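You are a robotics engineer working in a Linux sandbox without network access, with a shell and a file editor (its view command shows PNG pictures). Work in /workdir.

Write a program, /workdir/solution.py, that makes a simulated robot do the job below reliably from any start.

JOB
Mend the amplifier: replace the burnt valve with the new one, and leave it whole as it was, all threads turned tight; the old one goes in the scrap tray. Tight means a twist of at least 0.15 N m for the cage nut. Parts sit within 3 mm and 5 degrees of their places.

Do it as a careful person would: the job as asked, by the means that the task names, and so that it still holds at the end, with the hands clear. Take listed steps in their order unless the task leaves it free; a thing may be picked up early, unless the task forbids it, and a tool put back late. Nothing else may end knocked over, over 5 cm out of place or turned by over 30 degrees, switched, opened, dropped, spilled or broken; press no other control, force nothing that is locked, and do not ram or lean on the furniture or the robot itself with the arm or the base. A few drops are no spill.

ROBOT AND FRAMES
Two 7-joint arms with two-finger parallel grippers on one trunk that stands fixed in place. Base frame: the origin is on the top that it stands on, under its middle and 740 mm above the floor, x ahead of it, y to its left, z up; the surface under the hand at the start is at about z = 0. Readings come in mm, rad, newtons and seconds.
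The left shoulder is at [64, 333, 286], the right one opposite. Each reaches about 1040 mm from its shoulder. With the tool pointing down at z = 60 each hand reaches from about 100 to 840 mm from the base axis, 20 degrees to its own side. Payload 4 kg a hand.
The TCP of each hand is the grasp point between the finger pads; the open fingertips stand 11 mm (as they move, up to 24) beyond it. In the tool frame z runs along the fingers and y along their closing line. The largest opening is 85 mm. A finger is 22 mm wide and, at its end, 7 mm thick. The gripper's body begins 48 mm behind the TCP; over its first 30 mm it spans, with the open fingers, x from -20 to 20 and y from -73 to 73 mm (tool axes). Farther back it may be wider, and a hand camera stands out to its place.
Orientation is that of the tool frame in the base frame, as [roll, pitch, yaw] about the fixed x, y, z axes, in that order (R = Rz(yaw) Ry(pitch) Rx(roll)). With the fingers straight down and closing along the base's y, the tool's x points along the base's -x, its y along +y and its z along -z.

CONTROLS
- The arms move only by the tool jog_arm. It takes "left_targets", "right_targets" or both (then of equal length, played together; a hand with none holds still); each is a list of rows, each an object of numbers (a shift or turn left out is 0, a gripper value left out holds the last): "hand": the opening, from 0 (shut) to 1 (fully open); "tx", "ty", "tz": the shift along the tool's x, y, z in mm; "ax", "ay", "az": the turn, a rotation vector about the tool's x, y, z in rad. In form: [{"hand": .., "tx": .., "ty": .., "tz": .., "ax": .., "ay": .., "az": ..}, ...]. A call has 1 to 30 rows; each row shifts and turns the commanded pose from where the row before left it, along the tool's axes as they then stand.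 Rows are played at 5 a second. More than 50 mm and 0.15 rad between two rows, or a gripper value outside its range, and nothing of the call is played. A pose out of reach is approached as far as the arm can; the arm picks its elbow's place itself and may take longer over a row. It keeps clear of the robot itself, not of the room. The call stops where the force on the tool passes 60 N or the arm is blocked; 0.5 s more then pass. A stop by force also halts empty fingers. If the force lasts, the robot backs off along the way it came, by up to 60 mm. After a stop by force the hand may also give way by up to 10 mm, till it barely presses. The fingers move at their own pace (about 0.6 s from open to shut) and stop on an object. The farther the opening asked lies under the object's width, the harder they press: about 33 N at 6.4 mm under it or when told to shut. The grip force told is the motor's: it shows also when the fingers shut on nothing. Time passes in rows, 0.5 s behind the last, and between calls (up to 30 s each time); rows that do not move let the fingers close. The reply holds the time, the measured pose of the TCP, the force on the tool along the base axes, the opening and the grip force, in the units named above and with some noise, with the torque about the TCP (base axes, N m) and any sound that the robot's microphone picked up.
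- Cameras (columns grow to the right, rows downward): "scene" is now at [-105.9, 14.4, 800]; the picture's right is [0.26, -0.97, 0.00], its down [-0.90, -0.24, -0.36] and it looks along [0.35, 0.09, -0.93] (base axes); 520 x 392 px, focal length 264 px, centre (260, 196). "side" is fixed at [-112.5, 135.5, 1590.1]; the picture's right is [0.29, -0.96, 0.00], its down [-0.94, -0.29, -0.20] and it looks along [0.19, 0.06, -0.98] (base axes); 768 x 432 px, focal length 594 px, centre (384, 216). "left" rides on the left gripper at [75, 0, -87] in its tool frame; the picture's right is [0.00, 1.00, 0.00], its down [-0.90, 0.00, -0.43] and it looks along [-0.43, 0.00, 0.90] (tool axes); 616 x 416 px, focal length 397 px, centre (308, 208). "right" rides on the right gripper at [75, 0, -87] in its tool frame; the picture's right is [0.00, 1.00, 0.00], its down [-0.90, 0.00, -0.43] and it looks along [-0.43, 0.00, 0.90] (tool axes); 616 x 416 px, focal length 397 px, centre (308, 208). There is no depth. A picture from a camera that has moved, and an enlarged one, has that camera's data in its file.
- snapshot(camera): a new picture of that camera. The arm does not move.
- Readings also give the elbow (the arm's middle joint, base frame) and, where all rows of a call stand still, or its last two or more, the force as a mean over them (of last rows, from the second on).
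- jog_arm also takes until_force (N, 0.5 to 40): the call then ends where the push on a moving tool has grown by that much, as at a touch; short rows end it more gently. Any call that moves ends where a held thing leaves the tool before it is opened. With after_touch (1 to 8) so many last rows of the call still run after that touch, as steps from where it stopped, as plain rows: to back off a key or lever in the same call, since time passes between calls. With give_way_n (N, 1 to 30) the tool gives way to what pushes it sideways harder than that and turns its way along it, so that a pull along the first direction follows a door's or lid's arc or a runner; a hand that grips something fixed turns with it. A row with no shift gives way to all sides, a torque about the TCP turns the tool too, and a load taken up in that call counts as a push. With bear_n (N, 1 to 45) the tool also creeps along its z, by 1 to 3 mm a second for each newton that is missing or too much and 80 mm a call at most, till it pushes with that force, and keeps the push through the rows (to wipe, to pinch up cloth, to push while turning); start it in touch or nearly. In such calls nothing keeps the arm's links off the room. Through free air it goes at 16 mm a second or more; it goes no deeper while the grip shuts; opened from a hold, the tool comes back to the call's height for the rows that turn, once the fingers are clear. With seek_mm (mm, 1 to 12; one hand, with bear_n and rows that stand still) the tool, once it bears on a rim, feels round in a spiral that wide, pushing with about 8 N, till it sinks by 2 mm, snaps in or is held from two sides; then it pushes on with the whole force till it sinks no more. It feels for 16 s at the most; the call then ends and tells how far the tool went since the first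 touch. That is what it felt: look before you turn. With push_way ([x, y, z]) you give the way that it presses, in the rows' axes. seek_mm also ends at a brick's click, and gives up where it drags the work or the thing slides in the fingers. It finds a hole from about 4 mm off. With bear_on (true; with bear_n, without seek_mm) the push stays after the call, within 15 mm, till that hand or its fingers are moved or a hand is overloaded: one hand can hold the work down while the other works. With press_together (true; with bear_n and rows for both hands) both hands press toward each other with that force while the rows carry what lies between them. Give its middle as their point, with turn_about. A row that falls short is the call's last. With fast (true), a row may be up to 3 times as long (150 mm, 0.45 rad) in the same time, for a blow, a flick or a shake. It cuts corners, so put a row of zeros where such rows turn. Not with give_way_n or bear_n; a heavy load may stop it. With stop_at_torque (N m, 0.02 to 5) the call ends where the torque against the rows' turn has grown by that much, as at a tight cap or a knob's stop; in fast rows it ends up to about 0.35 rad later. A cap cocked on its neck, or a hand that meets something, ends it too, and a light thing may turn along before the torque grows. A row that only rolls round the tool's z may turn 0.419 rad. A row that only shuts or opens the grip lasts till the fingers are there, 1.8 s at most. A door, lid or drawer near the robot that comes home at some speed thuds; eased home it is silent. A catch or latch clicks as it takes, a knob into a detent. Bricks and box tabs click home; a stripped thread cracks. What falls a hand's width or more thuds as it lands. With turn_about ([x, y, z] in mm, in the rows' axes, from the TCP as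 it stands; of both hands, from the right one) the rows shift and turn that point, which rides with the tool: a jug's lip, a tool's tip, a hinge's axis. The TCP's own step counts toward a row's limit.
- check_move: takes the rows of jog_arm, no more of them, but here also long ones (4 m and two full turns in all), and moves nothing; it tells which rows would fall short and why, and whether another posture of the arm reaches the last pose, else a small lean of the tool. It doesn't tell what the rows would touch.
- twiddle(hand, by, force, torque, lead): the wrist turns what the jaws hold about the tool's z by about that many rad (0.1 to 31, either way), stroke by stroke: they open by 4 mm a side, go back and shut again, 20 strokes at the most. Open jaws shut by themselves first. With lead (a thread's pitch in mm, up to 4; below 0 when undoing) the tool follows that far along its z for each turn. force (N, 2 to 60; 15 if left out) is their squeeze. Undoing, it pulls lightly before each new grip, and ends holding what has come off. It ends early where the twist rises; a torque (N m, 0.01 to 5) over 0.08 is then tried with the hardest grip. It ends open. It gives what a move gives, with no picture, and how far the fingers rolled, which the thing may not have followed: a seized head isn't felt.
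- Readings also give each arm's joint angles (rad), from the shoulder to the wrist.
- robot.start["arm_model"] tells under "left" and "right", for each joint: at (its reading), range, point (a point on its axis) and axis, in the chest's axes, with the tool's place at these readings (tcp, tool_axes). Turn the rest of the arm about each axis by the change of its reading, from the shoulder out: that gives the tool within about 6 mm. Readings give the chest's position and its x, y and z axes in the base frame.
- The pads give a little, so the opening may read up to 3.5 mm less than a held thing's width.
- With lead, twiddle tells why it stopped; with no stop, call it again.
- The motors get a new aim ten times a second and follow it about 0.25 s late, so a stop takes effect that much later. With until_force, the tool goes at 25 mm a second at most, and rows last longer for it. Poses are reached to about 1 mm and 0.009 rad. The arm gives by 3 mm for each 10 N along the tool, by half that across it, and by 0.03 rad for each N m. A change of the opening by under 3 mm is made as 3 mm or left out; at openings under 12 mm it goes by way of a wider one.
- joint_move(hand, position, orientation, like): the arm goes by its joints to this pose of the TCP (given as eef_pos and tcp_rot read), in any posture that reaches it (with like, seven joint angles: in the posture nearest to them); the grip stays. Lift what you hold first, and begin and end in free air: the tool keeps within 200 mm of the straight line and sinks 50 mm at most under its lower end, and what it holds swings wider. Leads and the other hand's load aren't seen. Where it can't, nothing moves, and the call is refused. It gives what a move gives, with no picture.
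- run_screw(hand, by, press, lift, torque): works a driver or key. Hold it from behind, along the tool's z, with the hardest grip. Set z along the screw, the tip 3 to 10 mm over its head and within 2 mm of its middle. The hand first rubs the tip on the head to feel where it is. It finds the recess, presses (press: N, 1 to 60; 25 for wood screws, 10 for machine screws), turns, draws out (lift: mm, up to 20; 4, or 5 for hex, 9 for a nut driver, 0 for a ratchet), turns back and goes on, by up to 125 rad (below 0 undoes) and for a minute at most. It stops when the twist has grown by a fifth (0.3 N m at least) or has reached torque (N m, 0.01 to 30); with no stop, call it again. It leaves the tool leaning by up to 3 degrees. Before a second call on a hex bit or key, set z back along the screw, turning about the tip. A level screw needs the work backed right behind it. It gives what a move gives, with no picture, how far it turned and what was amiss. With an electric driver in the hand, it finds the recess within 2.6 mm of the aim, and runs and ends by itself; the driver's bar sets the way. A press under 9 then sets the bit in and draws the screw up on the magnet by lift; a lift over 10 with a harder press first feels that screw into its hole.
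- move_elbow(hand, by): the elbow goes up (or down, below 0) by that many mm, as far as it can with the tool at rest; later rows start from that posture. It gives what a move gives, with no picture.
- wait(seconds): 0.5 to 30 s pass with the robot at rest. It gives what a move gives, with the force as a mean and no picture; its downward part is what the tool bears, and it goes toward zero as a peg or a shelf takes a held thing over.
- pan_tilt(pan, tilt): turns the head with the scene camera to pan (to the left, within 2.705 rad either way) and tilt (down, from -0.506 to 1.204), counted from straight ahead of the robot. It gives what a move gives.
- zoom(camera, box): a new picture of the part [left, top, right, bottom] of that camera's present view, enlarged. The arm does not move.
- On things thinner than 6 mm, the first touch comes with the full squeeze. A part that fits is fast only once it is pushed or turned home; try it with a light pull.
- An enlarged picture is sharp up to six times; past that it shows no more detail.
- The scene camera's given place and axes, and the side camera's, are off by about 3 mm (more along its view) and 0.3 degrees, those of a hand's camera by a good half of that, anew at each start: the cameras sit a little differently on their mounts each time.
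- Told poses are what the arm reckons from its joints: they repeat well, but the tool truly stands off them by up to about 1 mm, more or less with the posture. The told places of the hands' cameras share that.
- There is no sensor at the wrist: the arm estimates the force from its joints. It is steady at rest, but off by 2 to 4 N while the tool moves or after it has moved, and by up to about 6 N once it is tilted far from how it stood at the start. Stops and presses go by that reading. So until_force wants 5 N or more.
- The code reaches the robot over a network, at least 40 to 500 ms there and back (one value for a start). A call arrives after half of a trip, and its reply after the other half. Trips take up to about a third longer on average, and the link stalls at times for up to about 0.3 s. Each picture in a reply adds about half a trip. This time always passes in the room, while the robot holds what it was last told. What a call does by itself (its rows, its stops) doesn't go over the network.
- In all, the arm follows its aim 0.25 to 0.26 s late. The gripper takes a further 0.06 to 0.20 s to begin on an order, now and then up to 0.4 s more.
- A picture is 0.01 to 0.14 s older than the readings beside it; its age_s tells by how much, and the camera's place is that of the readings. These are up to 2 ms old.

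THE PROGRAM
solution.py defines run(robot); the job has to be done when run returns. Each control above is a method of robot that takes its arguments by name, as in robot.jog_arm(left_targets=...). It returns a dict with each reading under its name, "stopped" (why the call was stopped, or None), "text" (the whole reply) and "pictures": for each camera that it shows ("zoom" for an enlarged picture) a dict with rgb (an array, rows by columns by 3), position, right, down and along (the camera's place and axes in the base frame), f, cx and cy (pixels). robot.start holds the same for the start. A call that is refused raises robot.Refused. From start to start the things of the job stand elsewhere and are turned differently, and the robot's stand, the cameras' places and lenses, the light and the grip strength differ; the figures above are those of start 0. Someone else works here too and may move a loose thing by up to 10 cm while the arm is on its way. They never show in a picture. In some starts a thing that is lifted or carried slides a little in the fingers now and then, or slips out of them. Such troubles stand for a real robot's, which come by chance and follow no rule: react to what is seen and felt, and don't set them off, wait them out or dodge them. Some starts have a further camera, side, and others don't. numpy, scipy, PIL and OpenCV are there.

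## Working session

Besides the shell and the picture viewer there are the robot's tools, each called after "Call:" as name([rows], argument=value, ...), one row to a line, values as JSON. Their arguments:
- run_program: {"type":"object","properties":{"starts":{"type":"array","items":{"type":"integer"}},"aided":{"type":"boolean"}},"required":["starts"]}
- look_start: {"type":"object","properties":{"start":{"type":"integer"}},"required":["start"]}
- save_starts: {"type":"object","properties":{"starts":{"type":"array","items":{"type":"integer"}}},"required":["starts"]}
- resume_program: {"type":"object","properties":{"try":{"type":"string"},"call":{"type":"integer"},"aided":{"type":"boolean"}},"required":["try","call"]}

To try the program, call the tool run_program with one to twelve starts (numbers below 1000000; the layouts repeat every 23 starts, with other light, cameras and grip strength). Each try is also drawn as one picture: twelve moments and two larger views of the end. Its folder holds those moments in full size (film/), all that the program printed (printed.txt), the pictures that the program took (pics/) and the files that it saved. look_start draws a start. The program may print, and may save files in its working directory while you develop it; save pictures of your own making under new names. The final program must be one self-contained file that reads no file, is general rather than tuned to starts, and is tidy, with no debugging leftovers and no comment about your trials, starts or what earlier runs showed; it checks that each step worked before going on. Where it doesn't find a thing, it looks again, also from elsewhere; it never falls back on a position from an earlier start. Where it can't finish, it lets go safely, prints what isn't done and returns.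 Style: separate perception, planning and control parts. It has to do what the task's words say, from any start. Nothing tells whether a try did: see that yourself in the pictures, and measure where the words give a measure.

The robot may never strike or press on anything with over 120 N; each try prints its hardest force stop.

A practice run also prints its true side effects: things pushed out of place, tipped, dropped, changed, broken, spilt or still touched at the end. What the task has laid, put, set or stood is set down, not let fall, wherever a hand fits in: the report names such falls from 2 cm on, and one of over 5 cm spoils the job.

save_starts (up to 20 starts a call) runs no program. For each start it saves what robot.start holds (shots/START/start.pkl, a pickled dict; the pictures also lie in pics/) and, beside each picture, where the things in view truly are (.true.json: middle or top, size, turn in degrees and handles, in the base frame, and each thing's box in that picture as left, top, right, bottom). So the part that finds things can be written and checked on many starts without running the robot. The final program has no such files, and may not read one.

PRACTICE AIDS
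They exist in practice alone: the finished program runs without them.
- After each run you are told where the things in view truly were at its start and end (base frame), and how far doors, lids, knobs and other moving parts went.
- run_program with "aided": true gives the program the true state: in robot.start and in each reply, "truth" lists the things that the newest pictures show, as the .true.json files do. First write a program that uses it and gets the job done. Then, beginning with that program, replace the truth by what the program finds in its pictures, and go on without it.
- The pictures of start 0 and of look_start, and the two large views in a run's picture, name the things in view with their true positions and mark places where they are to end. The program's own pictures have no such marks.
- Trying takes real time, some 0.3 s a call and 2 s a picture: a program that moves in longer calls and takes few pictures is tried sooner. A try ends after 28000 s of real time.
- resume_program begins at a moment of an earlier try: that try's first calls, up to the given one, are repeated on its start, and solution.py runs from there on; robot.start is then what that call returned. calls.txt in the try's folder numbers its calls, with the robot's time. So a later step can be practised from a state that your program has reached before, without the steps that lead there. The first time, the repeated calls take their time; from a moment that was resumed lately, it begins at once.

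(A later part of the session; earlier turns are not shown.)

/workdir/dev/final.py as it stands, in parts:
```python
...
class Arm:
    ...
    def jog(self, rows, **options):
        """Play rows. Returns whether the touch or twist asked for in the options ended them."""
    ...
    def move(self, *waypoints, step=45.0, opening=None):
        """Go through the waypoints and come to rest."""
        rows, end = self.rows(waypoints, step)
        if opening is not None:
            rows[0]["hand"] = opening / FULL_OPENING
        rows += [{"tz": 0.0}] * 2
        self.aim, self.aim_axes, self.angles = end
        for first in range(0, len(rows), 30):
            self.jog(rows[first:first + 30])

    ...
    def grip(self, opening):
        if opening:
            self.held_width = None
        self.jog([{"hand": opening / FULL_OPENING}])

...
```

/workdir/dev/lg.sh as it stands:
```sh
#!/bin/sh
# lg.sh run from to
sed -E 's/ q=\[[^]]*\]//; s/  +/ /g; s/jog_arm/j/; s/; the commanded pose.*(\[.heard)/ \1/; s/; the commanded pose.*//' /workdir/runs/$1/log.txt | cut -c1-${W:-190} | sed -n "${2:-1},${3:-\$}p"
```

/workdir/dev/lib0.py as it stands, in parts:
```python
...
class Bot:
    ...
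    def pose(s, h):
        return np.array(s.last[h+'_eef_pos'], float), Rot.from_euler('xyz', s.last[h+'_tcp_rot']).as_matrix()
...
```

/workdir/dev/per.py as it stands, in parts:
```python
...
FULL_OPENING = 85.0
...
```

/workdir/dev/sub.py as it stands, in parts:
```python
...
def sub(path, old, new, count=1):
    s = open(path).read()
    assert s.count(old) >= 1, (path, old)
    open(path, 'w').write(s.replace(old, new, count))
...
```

```bash
cd /workdir/dev; cat src/b_perception.py; cat src/z_dev.py; cat tests/slip.py
```

```text
# ======================================================================================================
# Perception
# ======================================================================================================

# Support is the share of a shape's edge samples that the picture confirms, and merit their number less the rest's.
Fit = namedtuple("Fit", "pose support merit")

TABLE_GREEN = np.array([112, 142, 105])
MAP_PITCH = 5.0
MAP_POINTS = np.stack(np.meshgrid(np.arange(-50, 700, MAP_PITCH), np.arange(-600, 450, MAP_PITCH),
                                  indexing="ij"), -1)


class View:
    """A picture with its camera; `mount` corrects the told place and axes of the camera."""

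    def __init__(self, picture, mount=np.zeros(6)):
        axes = np.array([picture[key] for key in ("right", "down", "along")], float)
        self.picture = picture
        self.eye = np.asarray(picture["position"], float) + mount[:3] @ axes
        self.axes = Rotation.from_rotvec(mount[3:]).as_matrix() @ axes
        self.focal = picture["f"]
        self.centre = np.array([picture["cx"], picture["cy"]]) - 0.5
        self.size = np.array(picture["rgb"].shape[1::-1])

    @cached_property
    def image(self):
        """The picture, smoothed, with its exposure and colour cast evened out by the table's green."""
        image = cv2.GaussianBlur(self.picture["rgb"].astype(np.float32), (0, 0), 0.7)
        table = image[is_table(image)]
        return image * np.float32(TABLE_GREEN / np.percentile(table, 70, axis=0)) if len(table) > 5000 else image

    @cached_property
    def edge_field(self):
        """Per pixel, the edge's doubled direction as a complex number whose size saturates at one."""
        smooth = cv2.GaussianBlur(self.image, (0, 0), 1.0)
        slope = (cv2.Sobel(smooth, cv2.CV_32F, 1, 0) + 1j * cv2.Sobel(smooth, cv2.CV_32F, 0, 1)) / 8
        return np.pad((slope ** 2).sum(-1) / ((np.abs(slope) ** 2).sum(-1) + 36), 1)

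    def project(self, points):
        local = (points - self.eye) @ self.axes.T
        return self.centre + self.focal * local[..., :2] / np.maximum(local[..., 2:], 1.0)

    def shows(self, pixels):
        return ((pixels >= 2) & (pixels <= self.size - 3)).all(-1)

    def sample(self, pixels):
        places = np.float32(pixels).reshape(-1, pixels.shape[-2], 2)
        return cv2.remap(self.image, places, None, cv2.INTER_LINEAR).reshape(*pixels.shape[:-1], 3)

    def colours(self, xy, z):
        """The colours seen at these points of a level plane."""
        return self.sample(self.project(np.insert(np.asarray(xy, float), 2, z, axis=-1)))

    def meets(self, pixel, z):
        """The point at height z that is seen at a pixel."""
        ray = np.append((pixel - self.centre) / self.focal, 1) @ self.axes
        return self.eye + ray * (z - self.eye[2]) / ray[2]

    def mm_per_pixel(self, pose):
        return float((pose[:3] - self.eye) @ self.axes[2]) / self.focal


def grid(radius, step):
    """Level shifts that fill a disc."""
    ticks = step * np.arange(-np.ceil(radius / step), np.ceil(radius / step) + 1)
    shifts = np.stack([*np.meshgrid(ticks, ticks), np.zeros((len(ticks), len(ticks)))], -1).reshape(-1, 3)
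    return shifts[np.linalg.norm(shifts, axis=1) <= radius + step / 2]


def visible_edges(view, shape, pose):
    return np.vstack(shape((view.eye - pose[:3]) @ orientation(pose)))


def trace(view, edges, pose, shifts=np.zeros(3)):
    """Where the edge samples fall in the picture, and their normals there."""
    turn = orientation(pose).T
    points = edges[:, :3] @ turn + pose[:3] + shifts
    pixels = view.project(points)
    along = view.project(points + edges[:, 3:] @ turn) - pixels
    along /= np.linalg.norm(along, axis=-1, keepdims=True) + 1e-9
    return pixels, along[..., ::-1] * [1, -1]


def edge_scores(view, shape, pose, shifts):
    pixels, normals = trace(view, visible_edges(view, shape, pose), pose, shifts[:, None])
    cells = np.clip(np.rint(pixels) + 1, 0, view.size + 1).astype(int)
    facing = (normals[..., 0] - 1j * normals[..., 1]) ** 2
    return (view.edge_field[cells[..., 1], cells[..., 0]] * facing).real.mean(1)


def candidates(view, shape, guess, shifts, turns=(0,), count=1, spacing=12):
    """The best few distinct poses among the shifts and turns of a guess."""
    scores = np.array([edge_scores(view, shape, guess + turn * np.eye(len(guess))[3], shifts) for turn in turns])
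    for _ in range(count):
        turn, shift = np.unravel_index(scores.argmax(), scores.shape)
        if scores[turn, shift] > -1:
            yield guess + np.pad([*shifts[shift], turns[turn]], (0, len(guess) - 4))
        scores[:, np.linalg.norm(shifts - shifts[shift], axis=1) < spacing] = -1


def edge_offsets(view, pixels, normals, reach):
    """For each sample, the way along its normal to the likeliest edge (NaN where there is none)."""
    ticks = np.arange(-reach - 1, reach + 1.1, 0.5)
    across = pixels[:, None] + ticks[:, None] * normals[:, None]
    beside = normals[:, None, ::-1] * [1, -1]
    profile = sum(view.sample(across + side * beside) for side in (-1, 0, 1)) / 3
    slope = np.linalg.norm(profile[:, 2:] - profile[:, :-2], axis=-1)
    before, middle, after = slope[:, :-2], slope[:, 1:-1], slope[:, 2:]
    peaks = (middle >= before) & (middle > after) & (middle > 6)
    merit = peaks * np.sqrt(middle) * np.exp(-(ticks[2:-2] / reach) ** 2)
    best = np.arange(len(pixels)), merit.argmax(1)
    bend = np.minimum(before[best] - 2 * middle[best] + after[best], -1e-6)
    offsets = ticks[2:-2][best[1]] + 0.25 * (before[best] - after[best]) / bend
    return np.where((merit[best] > 0) & view.shows(pixels), offsets, np.nan)


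def refine(view, shape, start, spread):
    """Fit a shape to the picture's edges; `spread` tells how far each number of the pose may stray."""
    pose = np.array(start, float)
    stiffness = 1 / np.maximum(spread, 1e-3) ** 2
    for reach in (4, 3, 2, 2):
        edges = visible_edges(view, shape, pose)
        pixels, normals = trace(view, edges, pose)
        offsets = edge_offsets(view, pixels, normals, reach)
        seen = np.isfinite(offsets)
        slopes = np.stack([10 * ((trace(view, edges, pose + nudge)[0] - pixels) * normals).sum(1)
                           for nudge in 0.1 * np.eye(len(pose))], 1)[seen]
        misses = offsets[seen]
        for _ in range(5):
            weighted = slopes.T / (1 + (3 * misses / reach) ** 2)
            change = np.linalg.solve(weighted @ slopes + np.diag(stiffness),
                                     weighted @ offsets[seen] + stiffness * (start - pose))
            misses = offsets[seen] - slopes @ change
        pose += change
    shown, confirmed = max(view.shows(pixels).sum(), 0.7 * len(pixels)), np.sum(np.abs(misses) < 1.2)
    return Fit(pose, confirmed / shown, 2 * confirmed - shown)


def locate(view, shape, guess, radius, swing=0.0, thorough=False):
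    """The best fit within `radius` and `swing` of a guess."""
    step = max(2 * view.mm_per_pixel(guess) * (1.5 if swing > 30 and radius > 30 else 1), 0.5)
    extent = np.linalg.norm(visible_edges(view, shape, guess)[:, :2], axis=1).max()
    turn_step = np.degrees(1.5 * step / extent)
    turns = turn_step * np.arange(-np.ceil(swing / turn_step), np.ceil(swing / turn_step) + 1)
    count, spacing = (4, 3) if thorough else (1 + int(radius // 30), 12)
    fits = [refine(view, shape, pose, [3, 3, 0, max(3, turn_step) if swing else 0])
            for pose in candidates(view, shape, guess, grid(radius, step), turns, count, spacing)]
    return max(fits, key=lambda fit: fit.support)


def locate_height(view, shape, guess, below, above):
    """The fit of a shape whose place is known but for its height."""
    shifts = np.arange(-below, above + 0.1, 0.5)[:, None] * [0, 0, 1]
    return refine(view, shape, next(candidates(view, shape, guess, shifts)), [0.1, 0.1, 3, 0.2])


def metal_bars(view, length):
    """Poses at which a level bar of about this length would look like a bright oblong patch in the picture."""
    bright = cv2.morphologyEx(np.uint8(is_metal(view.image)), cv2.MORPH_OPEN, np.ones((3, 3)))
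    for outline in cv2.findContours(bright, cv2.RETR_EXTERNAL, cv2.CHAIN_APPROX_SIMPLE)[0]:
        middle, sides, angle = cv2.minAreaRect(outline)
        if max(sides) < 2 * min(sides) or not off_fingers(view, np.array(middle)):
            continue
        half = max(sides) / 2 * heading(angle + 90 * (sides[1] > sides[0]))
        for z in np.arange(15, view.eye[2] - 100, 15):
            first, second = (view.meets(np.add(middle, way), z) for way in (half, -half))
            if 0.8 < apart(first, second) / length < 1.15:
                yield np.append((first + second) / 2, bearing(first - second))


def recognise_tumbled(view, kind):
    """The best fit of a long part at any lean, and that lean. Its pose is as if it hung upright by its handle."""
    shape, length, leans = TUMBLES[kind]
    corners = np.array([*product((-0.5, 0.5), (-0.5, 0.5), [0])]) * kind.size - [0, 0, kind.middle]

    def rating(fit):
        under_table = -(fit.pose[2] + corners @ orientation(fit.pose)[2]).min()
        return fit.merit - 3 * max(under_table - 4, 0)

    guesses = [guess for bar in metal_bars(view, length) for lean in leans
               for guess in candidates(view, shape, np.append(bar, lean), grid(14, 2.5), (-3, 0, 3))]
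    guesses = sorted(guesses, key=lambda guess: -edge_scores(view, shape, guess, np.zeros((1, 3)))[0])[:30]
    for _ in range(5):
        fits = sorted((refine(view, shape, guess, [8, 8, 15, 6, 12, 12]) for guess in guesses), key=rating)
        guesses = [fit.pose for fit in fits[-8:]]
    best = fits[-1] if fits else Fit(np.zeros(6), 0, 0)
    return best._replace(pose=best.pose[:4] - [0, 0, kind.middle, 0]), tuple(best.pose[4:])


def check_valve_ends(view, fit):
    """The fit of a lying valve, confirmed or ruled out by its brown base and its bright top."""
    base, top = (np.median(view.colours(shifted(fit.pose, z - VALVE.middle)[:2] + grid(4, 2)[:, :2],
                                        fit.pose[2] + 26), axis=0) for z in (22, 79))
    bright = top.mean() > max(100, base.mean() + 15) and not is_table(top) and not is_orange(top)
    return fit._replace(support=fit.support + 0.1) if bright and hues(base)[0] > 0.03 else Fit(fit.pose, 0, -np.inf)


def recognise(view, kind, guess, radius):
    """The best fit of a part that may have fallen over, and its lean."""
    if not kind.round:
        upright = max((locate(view, kind.shape, np.array([*guess[:2], foot, guess[3]]), radius, 90)
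                       for foot in (0, DECK)[:1 + (kind is CLAMP)]), key=lambda fit: fit.support)
        fit, lean = (upright, 0) if upright.support > 0.8 else recognise_tumbled(view, kind)
        return (fit, lean) if fit.support > max(upright.support, 0.68) else (upright, 0)
    options = []
    for lean, shape in POSTURES[kind].items():
        foot = guess[2] if kind is not VALVE or guess[2] > 20 else 0 if lean else IN_STAND
        for yaw in (0, 90, 180, 270) if lean == 90 else (0,):
            fit = locate(view, shape, np.array([*guess[:2], foot, yaw]), radius, 45 * (lean == 90), thorough=True)
            options.append((check_valve_ends(view, fit) if kind is VALVE and lean else fit, lean))
    return max(options, key=lambda option: option[0].merit)


def off_fingers(view, pixels):
    """Whether pixels of the hand camera lie clear of the open fingers."""
    across, down = ((pixels - view.centre) / view.focal).T
    return (np.abs(across) < 0.28) | (down < 0.08)


def small_things(view, width):
    """The hand camera's pixels, off its border and the fingers, at which a thing this wide stands out."""
    size = width / view.mm_per_pixel(view.meets(view.centre, 0))
    image = np.uint8(np.minimum(view.image, 255))
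    contrast = cv2.GaussianBlur(view.image - cv2.medianBlur(image, 1 + 2 * int(1.5 * size)), (0, 0), size / 4)
    contrast = np.linalg.norm(contrast, axis=-1)
    pixels = np.argwhere((contrast == ndimage.maximum_filter(contrast, int(size))) & (contrast > 15))[:, ::-1]
    return pixels[view.shows(pixels - 0.7 * size) & view.shows(pixels + 0.7 * size) & off_fingers(view, pixels)]


def likeliest(view, kind, places, radius):
    """Those few of the places at which a picture most nearly shows a part, corrected by its fit."""
    def openness(place):
        around = view.colours(place[:2] + (radius + 12) * heading(np.arange(0, 360, 15)), place[2])
        return np.mean(is_table(around) | is_orange(around))

    def shines(place):
        colours = view.colours(place[:2] + grid(radius, 1.5)[:, :2], place[2] + 12)
        return np.mean((colours.mean(-1) > 100) & ~is_table(colours) & ~is_orange(colours)) > 0.04

    rated = []
    places = [place for place in places if shines(place) and (place[2] or openness(place) > 0.15)]
    for place in sorted(places, key=openness, reverse=True)[:20]:
        fit = recognise(view, kind, place, radius)[0]
        if fit.support > 0.5:
            rated.append((fit.support + 0.3 * openness(place), np.array([*fit.pose[:2], *place[2:]])))
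    return [place for _, place in sorted(rated, key=lambda entry: -entry[0])[:4]]


def hues(colours):
    """Logarithms of red over green and of green over blue."""
    logs = np.log(colours + 10)
    return logs[..., 0] - logs[..., 1], logs[..., 1] - logs[..., 2]


def is_table(colours):
    red, yellow = hues(colours)
    return (red < -0.02) & (yellow - red > 0.2)


def is_orange(colours):
    red, yellow = hues(colours)
    return (red > 0.2) & (yellow > 0.4) & (red + yellow > 0.9) & (colours[..., 0] > 110)


def is_wood(colours):
    red, yellow = hues(colours)
    return (red > 0.05) & (red < 0.4) & (red + yellow > 0.33) & (yellow < 0.65) & (colours.mean(-1) > 90)


def is_metal(colours):
    red, yellow = hues(colours)
    return (colours.mean(-1) > 82) & (np.abs(red + 0.03) < 0.1) & (np.abs(yellow - red - 0.18) < 0.1)


def is_dark(colours):
    return (colours[..., 1] < 75) & ~is_table(colours) & ~is_orange(colours)


def free_table(view):
    """Map of the bare table top."""
    return ndimage.binary_opening(is_table(view.colours(MAP_POINTS, 0)), iterations=2)


def find_by_colour(view, kind, has_colour, z, swing):
    """Look all over the table for a big thing that shows this colour at height z."""
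    free = free_table(view)
    if not free.any():
        return None
    corners = cv2.convexHull(np.argwhere(free)[:, ::-1].astype(np.int32))
    table = cv2.fillConvexPoly(np.zeros(free.shape, np.uint8), corners, 1) > 0
    matches = has_colour(view.colours(MAP_POINTS, z)) & table & (MAP_POINTS[..., 0] > -20)
    share = ndimage.uniform_filter(matches.astype(float), int(kind.size[1] / MAP_PITCH))
    fits = []
    while len(fits) < 4 and share.max() > 0.25:
        centre = MAP_POINTS[np.unravel_index(share.argmax(), share.shape)]
        fits.append(locate(view, kind.shape, np.array([*centre, 0, 90]), 0.35 * kind.size[0], swing))
        share[np.linalg.norm(MAP_POINTS - centre, axis=-1) < kind.size[1]] = 0
    best = max(fits, key=lambda fit: fit.support, default=None)
    return best.pose if best and best.support >= 0.7 else None


def find_burnt_side(view, amplifier):
    """The offset of the burnt valve's socket. Its top is an even milky white; a sound one's mirrors."""
    evenness = {}
    for side in (-SOCKET, SOCKET):
        centre = shifted(amplifier, side, z=VALVE.home + 75.5)[:3]
        spots = view.project(centre) + grid(11, 1)[:, :2] / view.mm_per_pixel(centre)
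        brightness = np.log(view.sample(spots).mean(-1) + 10)
        evenness[side] = np.percentile(brightness, 15) - brightness.std()
    burnt, sound = sorted(evenness, key=evenness.get, reverse=True)
    return burnt if evenness[burnt] - evenness[sound] > 0.1 else None


def tray_floor(view, tray):
    """The colours on the tray's floor."""
    spots = np.stack(np.meshgrid(np.arange(-64, 65, 4), np.arange(-44, 45, 4)), -1).reshape(-1, 2)
    return view.colours(tray[:2] + spots @ about_z(tray[3])[:2, :2].T, 15)


def calibrate(sightings, places):
    """The hand camera's mount and the nuts' places, from sightings (picture, nut's index, pixel)."""
    def misfit(guess):
        mount, nuts = guess[:6], np.column_stack([guess[7:].reshape(-1, 2), np.full(len(places), guess[6])])
        misses = [View(picture, mount).project(nuts[index] + [0, 0, NUT.home + 15]) - pixel
                  for picture, index, pixel in sightings]
        return np.concatenate([np.ravel(misses) / 0.4, guess[:7] / scale[:7]])

    scale = np.concatenate([[1.7, 1.7, 3.5, 0.003, 0.003, 0.003, 0.5], np.ones(2 * len(places))])
    best = least_squares(misfit, np.append(np.zeros(7), places), x_scale=scale, loss="soft_l1", f_scale=2).x
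    return best[:6], best[7:].reshape(-1, 2)




# ---------------- development logging ----------------
import builtins, json, functools, traceback
np.set_printoptions(precision=1, suppress=True, linewidth=220)
_log = open('log.txt', 'w'); _state = dict(truth=[], n=0, job=None, clock=0, depth=0)
def log(*a): builtins.print(*a, file=_log, flush=True)
def _near(name, X):
    c = [t for t in _state['truth'] if name in t['name'] and 'centre' in t]
    if not c: return None
    t = min(c, key=lambda t: np.linalg.norm(np.array([*t['centre'][:2], t['foot_top_z'][0]])-X[:3]))
    return np.array([*t['centre'][:2], t['foot_top_z'][0]])-X[:3], t['tilt']
class _Robot:
    def __init__(s, r): s.r = r; s.start = r.start; s.Refused = r.Refused; s.n = 0
    def __getattr__(s, name):
        def f(**k):
            s.n += 1
            try: r = getattr(s.r, name)(**k)
            except s.Refused as e: log('  REFUSED', name, e); raise
            if 'truth' in r: _state['truth'] = r['truth']
            if 'right_eef_pos' in r and name != 'check_move':
                _state['clock'] = r['clock']; g = lambda k: np.array(r['right_'+k])
                extra = [l for l in r['text'].split('\n') if not l.startswith(('left_', 'right_', 'chest', 'head', 'clock', 'stopped')) and 'joints allow' not in l]
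                log(f"  #{s.n} [{r['clock']}] {name} {len(k.get('right_targets', []))}{[x for x in k if 'targets' not in x] or ''} p={g('eef_pos')} F={g('ft_force')} Mz={g('moment')[2]} w={g('gripper_width')} g={g('finger_force')} q={g('joint angles')}", (r['stopped'] or '')[:110], extra or '')
            elif name == 'check_move': log(f'  #{s.n} check_move', {k: v for k, v in r.items() if 'short' in k}, r['text'][:200].replace('\n', ' | '))
            else:
                _state['n'] += 1; log(f'  #{s.n} {name}', k, 'pic', _state['n'])
                p = list(r['pictures'].values())[0]; d = {k: np.asarray(v).tolist() for k, v in p.items() if k != 'rgb'}; j = _state['job']
                d.update(truth=r.get('truth', []), mount=j.mount.tolist(), tcp=j.arm.position.tolist(), R=j.arm.axes.tolist(), width=j.arm.width, amp=None if j.amplifier is None else j.amplifier.tolist())
                from PIL import Image
                Image.fromarray(p['rgb']).save(f"s{_state['n']:03d}.png"); json.dump(d, open(f"s{_state['n']:03d}.json", 'w'))
            return r
        return f
def _fmt(x):
    if isinstance(x, Thing): return f'<{x.kind.name} {x.pose} lean={x.lean}>'
    if isinstance(x, Grasp): return 'Grasp'+str(np.array(x, float))
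    if isinstance(x, Kind): return x.name
    if isinstance(x, View): return 'view'
    if isinstance(x, Fit): return f'{x.pose} s={x.support:.2f}'
    if callable(x): return getattr(x, '__name__', 'f')
    if isinstance(x, (tuple, list)): return '('+', '.join(_fmt(y) for y in x)+')'
    if isinstance(x, float): return f'{x:.2f}'
    return str(x)
_NAMES = dict(nut_shape='cage nut', cap_shape='clamp cap', clamp_shape='valve clamp', cage_shape='valve cage', valve_shape='new valve', tray_shape='scrap tray')
def _wrap_fit(f):
    def g(view, shape, guess, *a):
        r = f(view, shape, guess, *a); t = _near(_NAMES.get(shape.__name__, '??'), r.pose)
        log(f"FIT {f.__name__} pic{_state['n']} {shape.__name__} {_fmt(a[:2])} d={r.pose-guess} -> {_fmt(r)}", f'truth-fit={t[0]} tilt {t[1]}' if t else ''); return r
    return g
_locate, _recognise = locate, recognise
locate, locate_height = _wrap_fit(locate), _wrap_fit(locate_height)
def recognise(view, kind, guess, radius):
    global locate
    keep, locate = locate, _locate
    try: r = _recognise(view, kind, guess, radius)
    finally: locate = keep
    t = _near({CLAMP: 'valve clamp', CAGE: 'valve cage', VALVE: ' valve'}.get(kind, kind.name), r[0].pose)
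    if r[0].support > 0.6 or view.mm_per_pixel(guess) < 0.7: log(f"REC pic{_state['n']} {kind.name} -> {_fmt(r[0])} m={r[0].merit:.0f} lean={r[1]}", f'truth-fit={t[0]} tilt {t[1]}' if t else '')
    return r
def _wrap(name, f):
    @functools.wraps(f)
    def g(*a, **k):
        args = a[1:] if isinstance(a[0], Job) else a[:1]
        log(f"CALL {name} {_fmt(args)[:150]}")
        try: r = f(*a, **k)
        except Exception as e: log('RAISE', name, type(e).__name__, e); raise
        j = _state['job']
        if r is not None or j.held: log(f'RET {name}', _fmt(r)[:150] if r is not None else '', f'held={j.held_pose()} lever={j.lever}' if j.held else '')
        return r
    return g
for _n in 'take_off put_in scrap_burnt_valve measure_amplifier find sightings identify reach_for set_right note_drop pick_up set_down take_hold enter press push_home touch_top screw_down go_over_tray lay_in_tray check_home withdraw unscrew pull_out check_hold'.split():
    if hasattr(Job, _n): setattr(Job, _n, _wrap(_n, getattr(Job, _n)))
for _n in 'parking_pose find_burnt_side'.split(): globals()[_n] = _wrap(_n, globals()[_n])
_init = Job.__init__
def _job_init(s, robot): _state['job'] = s; _init(s, robot)
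Job.__init__ = _job_init
_run = run
def run(robot):
    try: _run(_Robot(robot))
    except Exception: log(traceback.format_exc()); raise
    j = _state['job']; log('END', _state['clock'], 'mount', j.mount[:3], np.degrees(j.mount[3:])*10, 'amp', j.amplifier)


# ---------------- development test: open the fingers during a carry, as a stand-in for a slip ----------------
PLAN = PLAN_PLACEHOLDER
_jog = Arm.jog
_slip = dict(rng=None, done=set())
def _jog_with_drop(arm, rows, **options):
    job = _state['job']
    if _slip['rng'] is None:
        _slip['rng'] = np.random.default_rng(SEED + int(abs(arm.robot.start['right_eef_pos'][1]) * 10 + arm.robot.start['pictures']['scene']['f'] * 100))
    rng = _slip['rng']
    if job.held and arm.held_width and not options and len(rows) >= 10:
        thing = job.held
        key = (id(thing), _slip.get('phase'))
        if key not in _slip['done']:
            _slip['done'].add(key)
            if rng.random() < PLAN.get((thing.kind.name, _slip.get('phase')), 0):
                k = int(rng.integers(1, min(12, len(rows) - 4)))
                rows = [dict(r) for r in rows[:k + 3]]
                rows[k]['hand'] = (arm.width + 14) / 85
                arm.call('jog_arm', right_targets=rows)
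                arm.call('jog_arm', right_targets=[{'hand': 0}])
                arm.call('wait', seconds=1.0)
                arm.reset_aim(); arm.held_width = None
                log('TEST drop', thing.kind.name, _slip.get('phase'), 'row', k, 'at', arm.position, arm.sounds[-2:])
                raise Dropped
    return _jog(arm, rows, **options)
Arm.jog = _jog_with_drop
def _phase(name, phase):
    f = getattr(Job, name)
    def g(*a, **k):
        _slip['phase'] = phase
        return f(*a, **k)
    setattr(Job, name, g)
_phase('take_off', 'off'); _phase('put_in', 'in'); _phase('scrap_burnt_valve', 'off')
```

```bash
cd /workdir/dev; ls -d ../runs/* 2>/dev/null | tail -14; ls /workdir; cat ts.sh seg.sh sub.py
```

```text
../runs/043_start7
../runs/043_start8
../runs/043_start9
../runs/044_start0
../runs/045_start0
../runs/045_start10
../runs/045_start11
../runs/045_start12
../runs/045_start13
../runs/045_start14
../runs/045_start2
../runs/045_start3
../runs/045_start5
../runs/045_start6
dev
pics
runs
shots
solution.py
start0
#!/bin/sh
for d in /workdir/runs/$1*; do echo "== $(basename $d)"; grep -E "TEST|RET reach_for|RET identify|RET sightings|CALL set_right|RAISE (find|reach_for|set_right|set_down|pick_up)|RET take_hold F|held thing left" $d/log.txt | sed -E 's/RET //g; s/held=.*//; s/CALL set_right.*/SR/; s/reach_for Grasp//; s/identify True/L/; s/identify False/l/; s/sightings \(\)/s/; s/sightings.*/S/; s/.*held thing left.*/SLIP/; s/(foot [0-9]+)[.0-9]*/\1/; s/TEST //; s/\.( |\])/\1/g; s/ +/ /g' | cut -c1-90 | awk '{printf "%s", $0 " "} /^ok/{print ""}'; echo; done
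#!/bin/sh
# seg.sh run pattern count [nth] [filter-out regex]
n=$(grep -nE "$2" /workdir/runs/$1/log.txt | sed -n "${4:-1}p" | cut -d: -f1)
[ -z "$n" ] && { echo no match; exit; }
./lg.sh $1 $n | grep -vE "${5:-check_move|snapshot}" | head -${3:-30}
H,B,P,A,E,Z=['/workdir/dev/src/'+n for n in ('a_head.py','b_perception.py','c_planning.py','d_arm.py','e_job.py','z_dev.py')]
def sub(path, old, new, count=1):
    s = open(path).read()
    assert s.count(old) >= 1, (path, old)
    open(path, 'w').write(s.replace(old, new, count))
def between(path, a, b, new):
    s=open(path).read(); i=s.index(a); j=s.index(b, i); open(path,'w').write(s[:i]+new+s[j:])
```

```bash
cd /workdir/dev; python3 - <<'E'
from sub import *
sub(B,"tuple(best.pose[4:])","tuple(best.pose[4:].tolist())")
sub(A,'''self.jog([{"hand": opening / FULL_OPENING}])''','''self.jog([{"hand": min(opening / FULL_OPENING, 1)}])''')
sub(A,'''rows[0]["hand"] = opening / FULL_OPENING''','''rows[0]["hand"] = min(opening / FULL_OPENING, 1)''')
E
./ts.sh 045 | cut -c1-900; for s in 0 5 6 11 13; do echo "-- $s"; tail -3 ../runs/045_start$s/printed.txt | cut -c1-200; done
```

```text
== 045_start0
drop cage off row 7 at [287.8 49.3 301.1] ['heard: thud'] RAISE set_down Dropped  S L  [ 7.8 0 70 85 64.2 0 0 3.5]  SR [89.8 0 8.8 40 83.5 0 0 12 ]  [75 0 29 46 26.2 0 0 11.6]  drop valve in row 7 at [149.5 52.7 278.7] ['heard: pop', 'heard: thud'] l  s  s  s  s  s  S L  [47.9 0 29 39 20.5 0 90 -7.3]  SR L  L  [89.6 0 29 39 37.6 0 90 -6 ]  SR L  L  [89.9 0 29 39 38.8 0 90 -6 ]  SR L  L  [89.7 0 29 39 37.6 0 90 -6 ]  SR L  L  [89.7 0 29 39 37.6 0 90 -6 ]  SR L  L  [89.7 0 29 39 38.5 0 90 -6 ]  SR L  L  [89.7 0 29 39 37.8 0 90 -6 ]  SR L  L  [90 0 29 39 38.8 0 90 -6 ]  SR L  L  [89.7 0 29 39 38.4 0 90 -6 ]  SR L  L  [89.6 0 29 39 37.9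 0 90 -6 ]  SR RAISE pick_up Unfinished the valve could not be picked up 
== 045_start10
drop clamp off row 6 at [262.3 -48.4 170.1] ['heard: pop', 'heard: pop'] RAISE set_down Dropped  S L  [172.2 0 24 34 9.7 0 0 1.2]  SR [90 0 6.8 28 35.3 0 0 12 ]  drop valve off row 7 at [ 177.3 -193.7 289.7] ['heard: pop', 'heard: thud'] l  S L  RAISE reach_for Unreachable the valve lies where the hand cannot get at it RAISE pick_up Unreachable the valve lies where the hand cannot get at it [90 0 29 46 37 0 0 12]  [89.7 0 6.8 28 33.4 0 0 12 ]  [90 0 16 35 51.1 0 0 12 ]  [90 0 16 35 41.6 0 0 12 ]  [90.3 0 8.8 40 71.8 0 0 12 ]  drop cage in row 6 at [331.4 51.3 284.9] ['heard: snap', 'heard: thud'] s  s  S L  [167 0 70 85 59.9 0 0 3.7]  SR S L  [89.7 0 8.8 40 96.6 0 0 12 ]  [90 0 23.8 48 48.5 0 0 12 ]  [90 0 23.8 48 86.3 0 0 12 ]  
== 045_start11
SLIP SLIP RAISE set_down Dropped  l  S L  [90 0 23.8 33.8 3 0 0 -2 ]  drop cage off row 6 at [275.8 72.4 314.1] [] RAISE set_down Dropped  s  s  s  s  s  s  S L  [148 0 70 85 71.4 0 0 4.3]  S l  S L  [-33 0 70 85 71.4 0 0 2.3]  S l  S l  S l  S L  [148.3 0 70 85 75.1 0 0 -10.7]  RAISE pick_up Unfinished the right arm did not get through: stopped in row 3 (right hand): 
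== 045_start12
drop cage off row 2 at [208.9 51.8 355.2] ['heard: thud'] RAISE set_down Dropped  S L  RAISE reach_for TypeError can't multiply sequence by non-int of type 'numpy.bool' RAISE pick_up TypeError can't multiply sequence by non-int of type 'numpy.bool' 
== 045_start13
drop cage off row 9 at [378.8 10.2 287 ] [] RAISE set_down Dropped  S L  [168.2 0 70 85 57 0 0 3.7]  SR S L  [ 89.8 0 8.8 40 101.4 0 0 12 ]  drop valve off row 7 at [ 121.1 -183.3 289.7] ['heard: pop', 'heard: thud'] l  S L  [106.4 65 29 39 -2.5 -25 0 -42.7]  L  L  RAISE reach_for Unreachable the valve lies where the hand cannot get at it RAISE pick_up Unreachable the valve lies where the hand cannot get at it 
== 045_start14
drop cage off row 5 at [273.2 82.9 333.3] [] RAISE set_down Dropped  s  s  S L  RAISE reach_for TypeError can't multiply sequence by non-int of type 'numpy.bool' RAISE pick_up TypeError can't multiply sequence by non-int of type 'numpy.bool' 
== 045_start2
drop cage off row 6 at [310.6 82.9 286.2] ['heard: thud'] RAISE set_down Dropped  S l  s  s  S L  [162.9 0 70 85 81.6 0 0 3.8]  take_hold False  S L  [161.8 0 70 85 93.2 0 0 3.8]  RAISE pick_up Refused 1.0023529411764707 is not a number from 0 to 1 
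== 045_start3
[90 0 29 46 37 0 0 12]  [89.9 0 6.8 28 30.2 0 0 12 ]  SLIP S L  RAISE reach_for TypeError can't multiply sequence by non-int of type 'numpy.bool' RAISE pick_up TypeError can't multiply sequence by non-int of type 'numpy.bool' 
== 045_start5
[90 0 29 46 37 0 0 12]  SLIP drop valve in row 4 at [253.4 -36.3 198.6] ['heard: pop', 'heard: pop'] l  s  s  s  s  s  S l  s  s  s  s  RAISE find Unfinished the valve was not found RAISE pick_up Unfinished the valve was not found 
== 045_start6
drop clamp off row 2 at [244 11.3 235.5] ['heard: pop', 'heard: pop'] RAISE set_down Dropped  s  s  s  s  s  s  s  s  s  S L  RAISE reach_for Unreachable the clamp lies where the hand cannot get at it RAISE pick_up Unreachable the clamp lies where the hand cannot get at it drop valve off row 4 at [160.5 -65.4 289.7] ['heard: pop', 'heard: thud'] l  S l  s  s  S l  s  s  s  s  s  s  RAISE find Unfinished the valve was not found RAISE pick_up Unfinished the valve was not found 
-- 0
Stopped: the valve could not be picked up. Not done: plug in the new valve; put back a clamp; put back a clamp cap; put back a clamp cap; put back a cage; put back a cage nut; put back a cage nut.
-- 5
Stopped: the valve was not found. Not done: plug in the new valve; put back a clamp; put back a clamp cap; put back a clamp cap; put back a cage; put back a cage nut; put back a cage nut.
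-- 6
Stopped: the valve was not found. Not done: put the burnt valve in the scrap tray; plug in the new valve; put back a clamp; put back a clamp cap; put back a clamp cap; put back a cage; put back a cage
-- 11
Stopped: the right arm did not get through: stopped in row 3 (right hand): the force on the tool passed its limit at 66 N (the readings are from after the stop); the commanded pose is now the measured
-- 13
Stopped: the valve lies where the hand cannot get at it. Not done: put the burnt valve in the scrap tray; plug in the new valve; put back a clamp; put back a clamp cap; put back a clamp cap; put back 
```

```bash
cd /workdir/dev; W=220 ./seg.sh 045_start0 "CALL set_right" 45 2 "snapshot|FIT|jog_arm" | cut -c1-230
```

```text
CALL set_right (<valve [ 304.7 -166. -0. 47.9] lean=90>, <valve [ 304.7 -166. -0. 47.9] lean=90>, Grasp[47.9 0. 29. 39. 20.5 0. 90. -7.3])
CALL parking_pose (valve)
RET parking_pose [ 525. -415. 0. 90.] held=[ 305. -165.7 29.3 47.9] lever=[ 0.3 -0.1 10.4]
 #327 check_move {} every row is in reach
CALL set_down (<valve [ 304.7 -166. -0. 47.9] lean=90>, 90)
 #328 [998.7] j 18 p=[ 524.8 -415. 55.5] F=[-0.9 -0.2 1.3] Mz=-0.02 w=28.8 g=32.8 
 #330 [1002.9] j 15['until_force'] p=[ 524.7 -414.6 25.8] F=[-0.7 -0.6 1.3] Mz=0.09 w=28.8 g=33.2 stopped in row 13 (right hand): the force on the tool changed by as much as was asked
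 #331 [1004.4] j 5['until_force'] p=[ 524.8 -414.7 25.8] F=[-0.4 -0.8 0.7] Mz=0.09 w=28.8 g=33.0 stopped in row 3 (right hand): the force on the tool changed by as much as was asked
 #333 [1006.4] j 1 p=[ 524.9 -414.6 25.7] F=[-0.2 -0.4 0.5] Mz=0.1 w=41.2 g=0.1 
 #334 [1008.2] j 5 p=[ 524.5 -414.5 65.9] F=[ 0.2 -0.3 0.7] Mz=0.14 w=41.2 g=0.1 
RET set_down True 
CALL find (<valve [ 524.6 -414.4 0. 90.1] lean=None>)
CALL identify (<valve [ 524.6 -414.4 0. 90.1] lean=None>)
 #335 check_move {} every row is in reach
 #336 [1010.8] j 7 p=[ 525.5 -414.4 162.9] F=[-0.3 -1.3 -0.2] Mz=0.04 w=85.1 g=0.1 
REC pic76 valve -> [ 524. -415. -0. 89.9] s=0.80 m=30 lean=90 truth-fit=[ 1. -11. -7.] tilt 90
RET identify True 
CALL identify (<valve [ 524. -415. -0. 89.9] lean=90>)
 #338 check_move {} every row is in reach
 #339 [1014.9] j 5 p=[ 524.6 -414.3 163.2] F=[-0.2 -1.3 -0.2] Mz=0.06 w=85.1 g=0.1 
REC pic77 valve -> [ 524.4 -415.2 -0. 89.6] s=0.74 m=20 lean=90 truth-fit=[ 0.6 -10.8 -7. ] tilt 90
RET identify True 
CALL reach_for (<valve [ 524.4 -415.2 -0. 89.6] lean=90>, ())
 #341 check_move {} every row is in reach
 #342 [1019.9] j 7 p=[ 523.2 -415.6 59.9] F=[0. 0. 0.4] Mz=0.04 w=38.9 g=0.0 
RET reach_for Grasp[89.6 0. 29. 39. 37.6 0. 90. -6. ] 
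 #343 [1021.4] j 3 p=[ 524.5 -415.6 56.3] F=[0. 0. 1.1] Mz=0.04 w=38.9 g=0.1 
 #344 [1023.7] j 7['until_force'] p=[ 524.1 -415.7 24.6] F=[ 0.3 -0.5 1.4] Mz=0.02 w=38.9 g=0.0 
 #345 [1025.1] j 3 p=[ 524.2 -415.8 25.7] F=[ 0.3 -0.6 1.4] Mz=-0.03 w=38.9 g=0.0 
 #346 [1026.6] j 3 p=[ 524.5 -414.5 25.5] F=[ 0.9 -0.3 1.7] Mz=0.01 w=38.9 g=0.0 
 #347 [1028.0] j 3 p=[ 524.3 -415.5 25.6] F=[0.8 0.4 1. ] Mz=-0.01 w=38.9 g=0.0 
CALL take_hold (<valve [ 524.4 -415.2 -0. 89.6] lean=90>, 29)
 #348 [1029.3] j 1 p=[ 524.2 -415.5 25.7] F=[0.3 0.2 1.3] Mz=-0.01 w=28.8 g=33.0 
RET take_hold True held=[ 524.4 -415.2 -0. 89.6] lever=[ 0.4 0.3 10.2]
 #349 [1031.3] j 6 p=[ 524.5 -415.1 55.6] F=[-0.3 -0.2 -0.1] Mz=0.05 w=28.8 g=32.3 
CALL set_right (<valve [ 524.4 -415.2 -0. 89.6] lean=90>, <valve [ 524.4 -415.2 -0. 89.6] lean=90>, Grasp[89.6 0. 29. 39. 37.6 0. 90. -6. ])
 #350 check_move {} every row is in reach
CALL set_down (<valve [ 524.4 -415.2 -0. 89.6] lean=90>, 90)
 #351 [1033.6] j 5 p=[ 523.2 -416.2 55.4] F=[-0.2 -0.3 0.2] Mz=-0.05 w=28.8 g=32.3 
 #353 [1037.6] j 14['until_force'] p=[ 523.6 -416.5 25.6] F=[ 0. -0.4 2.5] Mz=0.11 w=28.8 g=32.7 stopped in row 12 (right hand): the force on the tool changed by as much as was asked
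 #354 [1039.1] j 5['until_force'] p=[ 523.8 -416.4 25.6] F=[ 0.4 -0.2 1.7] Mz=0.07 w=28.8 g=32.6 stopped in row 3 (right hand): the force on the tool changed by as much as was asked
 #356 [1041.1] j 1 p=[ 523.8 -416.4 25.5] F=[ 0.6 -0.2 1.4] Mz=0.08 w=41.2 g=0.1 
 #357 [1043.0] j 5 p=[ 523.5 -416.3 65.5] F=[ 0.5 -0.3 0.6] Mz=0.15 w=41.2 g=0.0 
RET set_down True 
CALL find (<valve [ 523.9 -416.1 0. 90.4] lean=None>)
```

```bash
cd /workdir/dev; W=200 ./seg.sh 045_start11 "RET reach_for" 22 4 "snapshot" | cut -c1-200; ls ../runs/045_start11 | grep -v '^s[0-9]'
```

```text
RET reach_for Grasp[148.3 0. 70. 85. 75.1 0. 0. -10.7] 
 #288 [734.5] j 3 p=[452.6 -77.8 75.6] F=[ 6.1 -9.7 39.3] Mz=0.26 w=86.0 g=1.4 
 #289 [735.5] j 3 p=[453.4 -78.2 73.5] F=[ 1.3 1.3 -0.2] Mz=0.07 w=85.3 g=0.1 stopped in row 3 (right hand): the force on the tool passed its limit at 66 N (the readings are from after the ['stops so 
 #290 [736.6] wait 0['seconds'] p=[453.5 -78.5 74.4] F=[ 0.6 1.2 -0.8] Mz=0.04 w=85.3 g=0.0 ['stops so far: 1, the hardest at 66 N']
RAISE pick_up Unfinished the right arm did not get through: stopped in row 3 (right hand): the force on the tool passed its limit at 66 N (the readings are from after the stop)
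RAISE take_off Unfinished the right arm did not get through: stopped in row 3 (right hand): the force on the tool passed its limit at 66 N (the readings are from after the stop)
CALL withdraw ()
 #291 [741.0] j 19 p=[ 299.1 -150. 329.9] F=[ 1.9 1.9 -1.2] Mz=0.04 w=85.3 g=0.0 ['stops so far: 1, the hardest at 66 N']
END 741.0 mount [0.2 0.7 2.6] [ 0.5 -0.4 -0.1] amp [146.2 138.4 0. 88.3]
calls.txt
film
film.png
log.txt
pics
printed.txt
solution.py
```

```bash
cd /workdir/dev; W=200 ./seg.sh 045_start12 "TEST drop" 32 1 "snapshot|check_move" | cut -c1-200
```

```text
TEST drop cage off row 2 at [208.9 51.8 355.2] ['heard: thud']
RAISE set_down Dropped 
CALL note_drop (<cage [154.8 68. 55. 94.8] lean=0>)
CALL pick_up (<cage [208.9 51.7 0. 94. ] lean=None>)
CALL find (<cage [208.9 51.7 0. 94. ] lean=None>)
 #124 [332.3] j 6 p=[209.2 77.6 289.6] F=[ 0.7 -1.7 -0.5] Mz=0.11 w=85.3 g=0.1 
CALL sightings (<cage [208.9 51.7 0. 94. ] lean=None>)
REC pic17 cage -> [154.5 67.9 52.2 -85.1] s=0.85 m=76 lean=(np.float64(-0.5253164331928561), np.float64(-0.42983576944287755)) truth-fit=[0.5 1.1 2.8] tilt 0
RET sightings (([154.5 67.9 52.2 -85.1] s=0.85, (-0.53, -0.43))) 
CALL identify (<cage [154.5 67.9 52.2 -85.1] lean=(np.float64(-0.5253164331928561), np.float64(-0.42983576944287755))>)
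 #127 [343.0] j 6 p=[153.9 67.6 314.4] F=[ 1. 0. -0.9] Mz=0.1 w=85.3 g=0.1 
REC pic18 cage -> [155.1 68.1 53.3 -85.3] s=0.89 m=54 lean=(np.float64(-0.11503558389188552), np.float64(-0.565113527040683)) truth-fit=[-0.1 0.9 1.7] tilt 0
RET identify True 
CALL reach_for (<cage [155.1 68.1 53.3 -85.3] lean=(np.float64(-0.11503558389188552), np.float64(-0.565113527040683))>, ())
RAISE reach_for TypeError can't multiply sequence by non-int of type 'numpy.bool'
RAISE pick_up TypeError can't multiply sequence by non-int of type 'numpy.bool'
RAISE take_off TypeError can't multiply sequence by non-int of type 'numpy.bool'
Traceback (most recent call last):
 File "solution.py", line 1866, in run
 try: _run(_Robot(robot))
 ~~~~^^^^^^^^^^^^^^^
 File "solution.py", line 1778, in run
 action(*arguments)
 ~~~~~~^^^^^^^^^^^^
 File "solution.py", line 1902, in g
 return f(*a, **k)
 File "solution.py", line 1852, in g
 try: r = f(*a, **k)
 ~^^^^^^^^^
 File "solution.py", line 1587, in take_off
 self.deliver(part, self.set_down)
 ~~~~~~~~~~~~^^^^^^^^^^^^^^^^^^^^^
```

```bash
cd /workdir/dev; W=200 ./seg.sh 045_start3 "held thing left" 32 1 "snapshot|check_move" | cut -c1-200
```

```text
 #261 [611.9] j 25 p=[ 307.3 -130.2 95.9] F=[-1.1 -2.3 -0.2] Mz=-0.02 w=0.0 g=31.1 stopped in row 9 (right hand): the held thing left the tool
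 #262 [613.4] wait 0['seconds'] p=[ 307.4 -130.2 95.7] F=[-1.2 -2. 0. ] Mz=-0.02 w=0.0 g=31.2 
RAISE enter Dropped 
CALL note_drop (<clamp [ 400.2 -330.7 -0. 89.9] lean=0>)
CALL pick_up (<clamp [ 307.7 -130.5 0. 89.8] lean=None>)
CALL find (<clamp [ 307.7 -130.5 0. 89.8] lean=None>)
 #264 [616.3] j 9 p=[ 307.3 -105.2 290.3] F=[-1.6 -2.8 2.1] Mz=0.14 w=85.0 g=0.1 
CALL sightings (<clamp [ 307.7 -130.5 0. 89.8] lean=None>)
REC pic46 clamp -> [ 323.3 -172.4 24.7 -91.5] s=0.95 m=82 lean=(np.float64(3.485076179030007), np.float64(5.185382722491239)) truth-fit=[-0.3 -1.6 -7.7] tilt 5
RET sightings (([ 323.3 -172.4 24.7 -91.5] s=0.95, (3.49, 5.19))) 
CALL identify (<clamp [ 323.3 -172.4 24.7 -91.5] lean=(np.float64(3.485076179030007), np.float64(5.185382722491239))>)
 #267 [632.5] j 6 p=[ 323.3 -172.7 224.8] F=[-1.8 -2.5 0. ] Mz=0.07 w=85.0 g=0.1 
REC pic47 clamp -> [ 323.9 -173.8 21.7 -91.6] s=0.93 m=80 lean=(np.float64(3.0436187932177283), np.float64(4.1636921805914975)) truth-fit=[-0.9 -0.2 -4.7] tilt 5
RET identify True 
CALL reach_for (<clamp [ 323.9 -173.8 21.7 -91.6] lean=(np.float64(3.0436187932177283), np.float64(4.1636921805914975))>, ())
RAISE reach_for TypeError can't multiply sequence by non-int of type 'numpy.bool'
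RAISE pick_up TypeError can't multiply sequence by non-int of type 'numpy.bool'
RAISE put_in TypeError can't multiply sequence by non-int of type 'numpy.bool'
Traceback (most recent call last):
 File "solution.py", line 1866, in run
 try: _run(_Robot(robot))
 ~~~~^^^^^^^^^^^^^^^
 File "solution.py", line 1778, in run
 action(*arguments)
 ~~~~~~^^^^^^^^^^^^
 File "solution.py", line 1902, in g
 return f(*a, **k)
 File "solution.py", line 1852, in g
 try: r = f(*a, **k)
 ~^^^^^^^^^
 File "solution.py", line 1757, in put_in
 self.deliver(part, self.insert)
```

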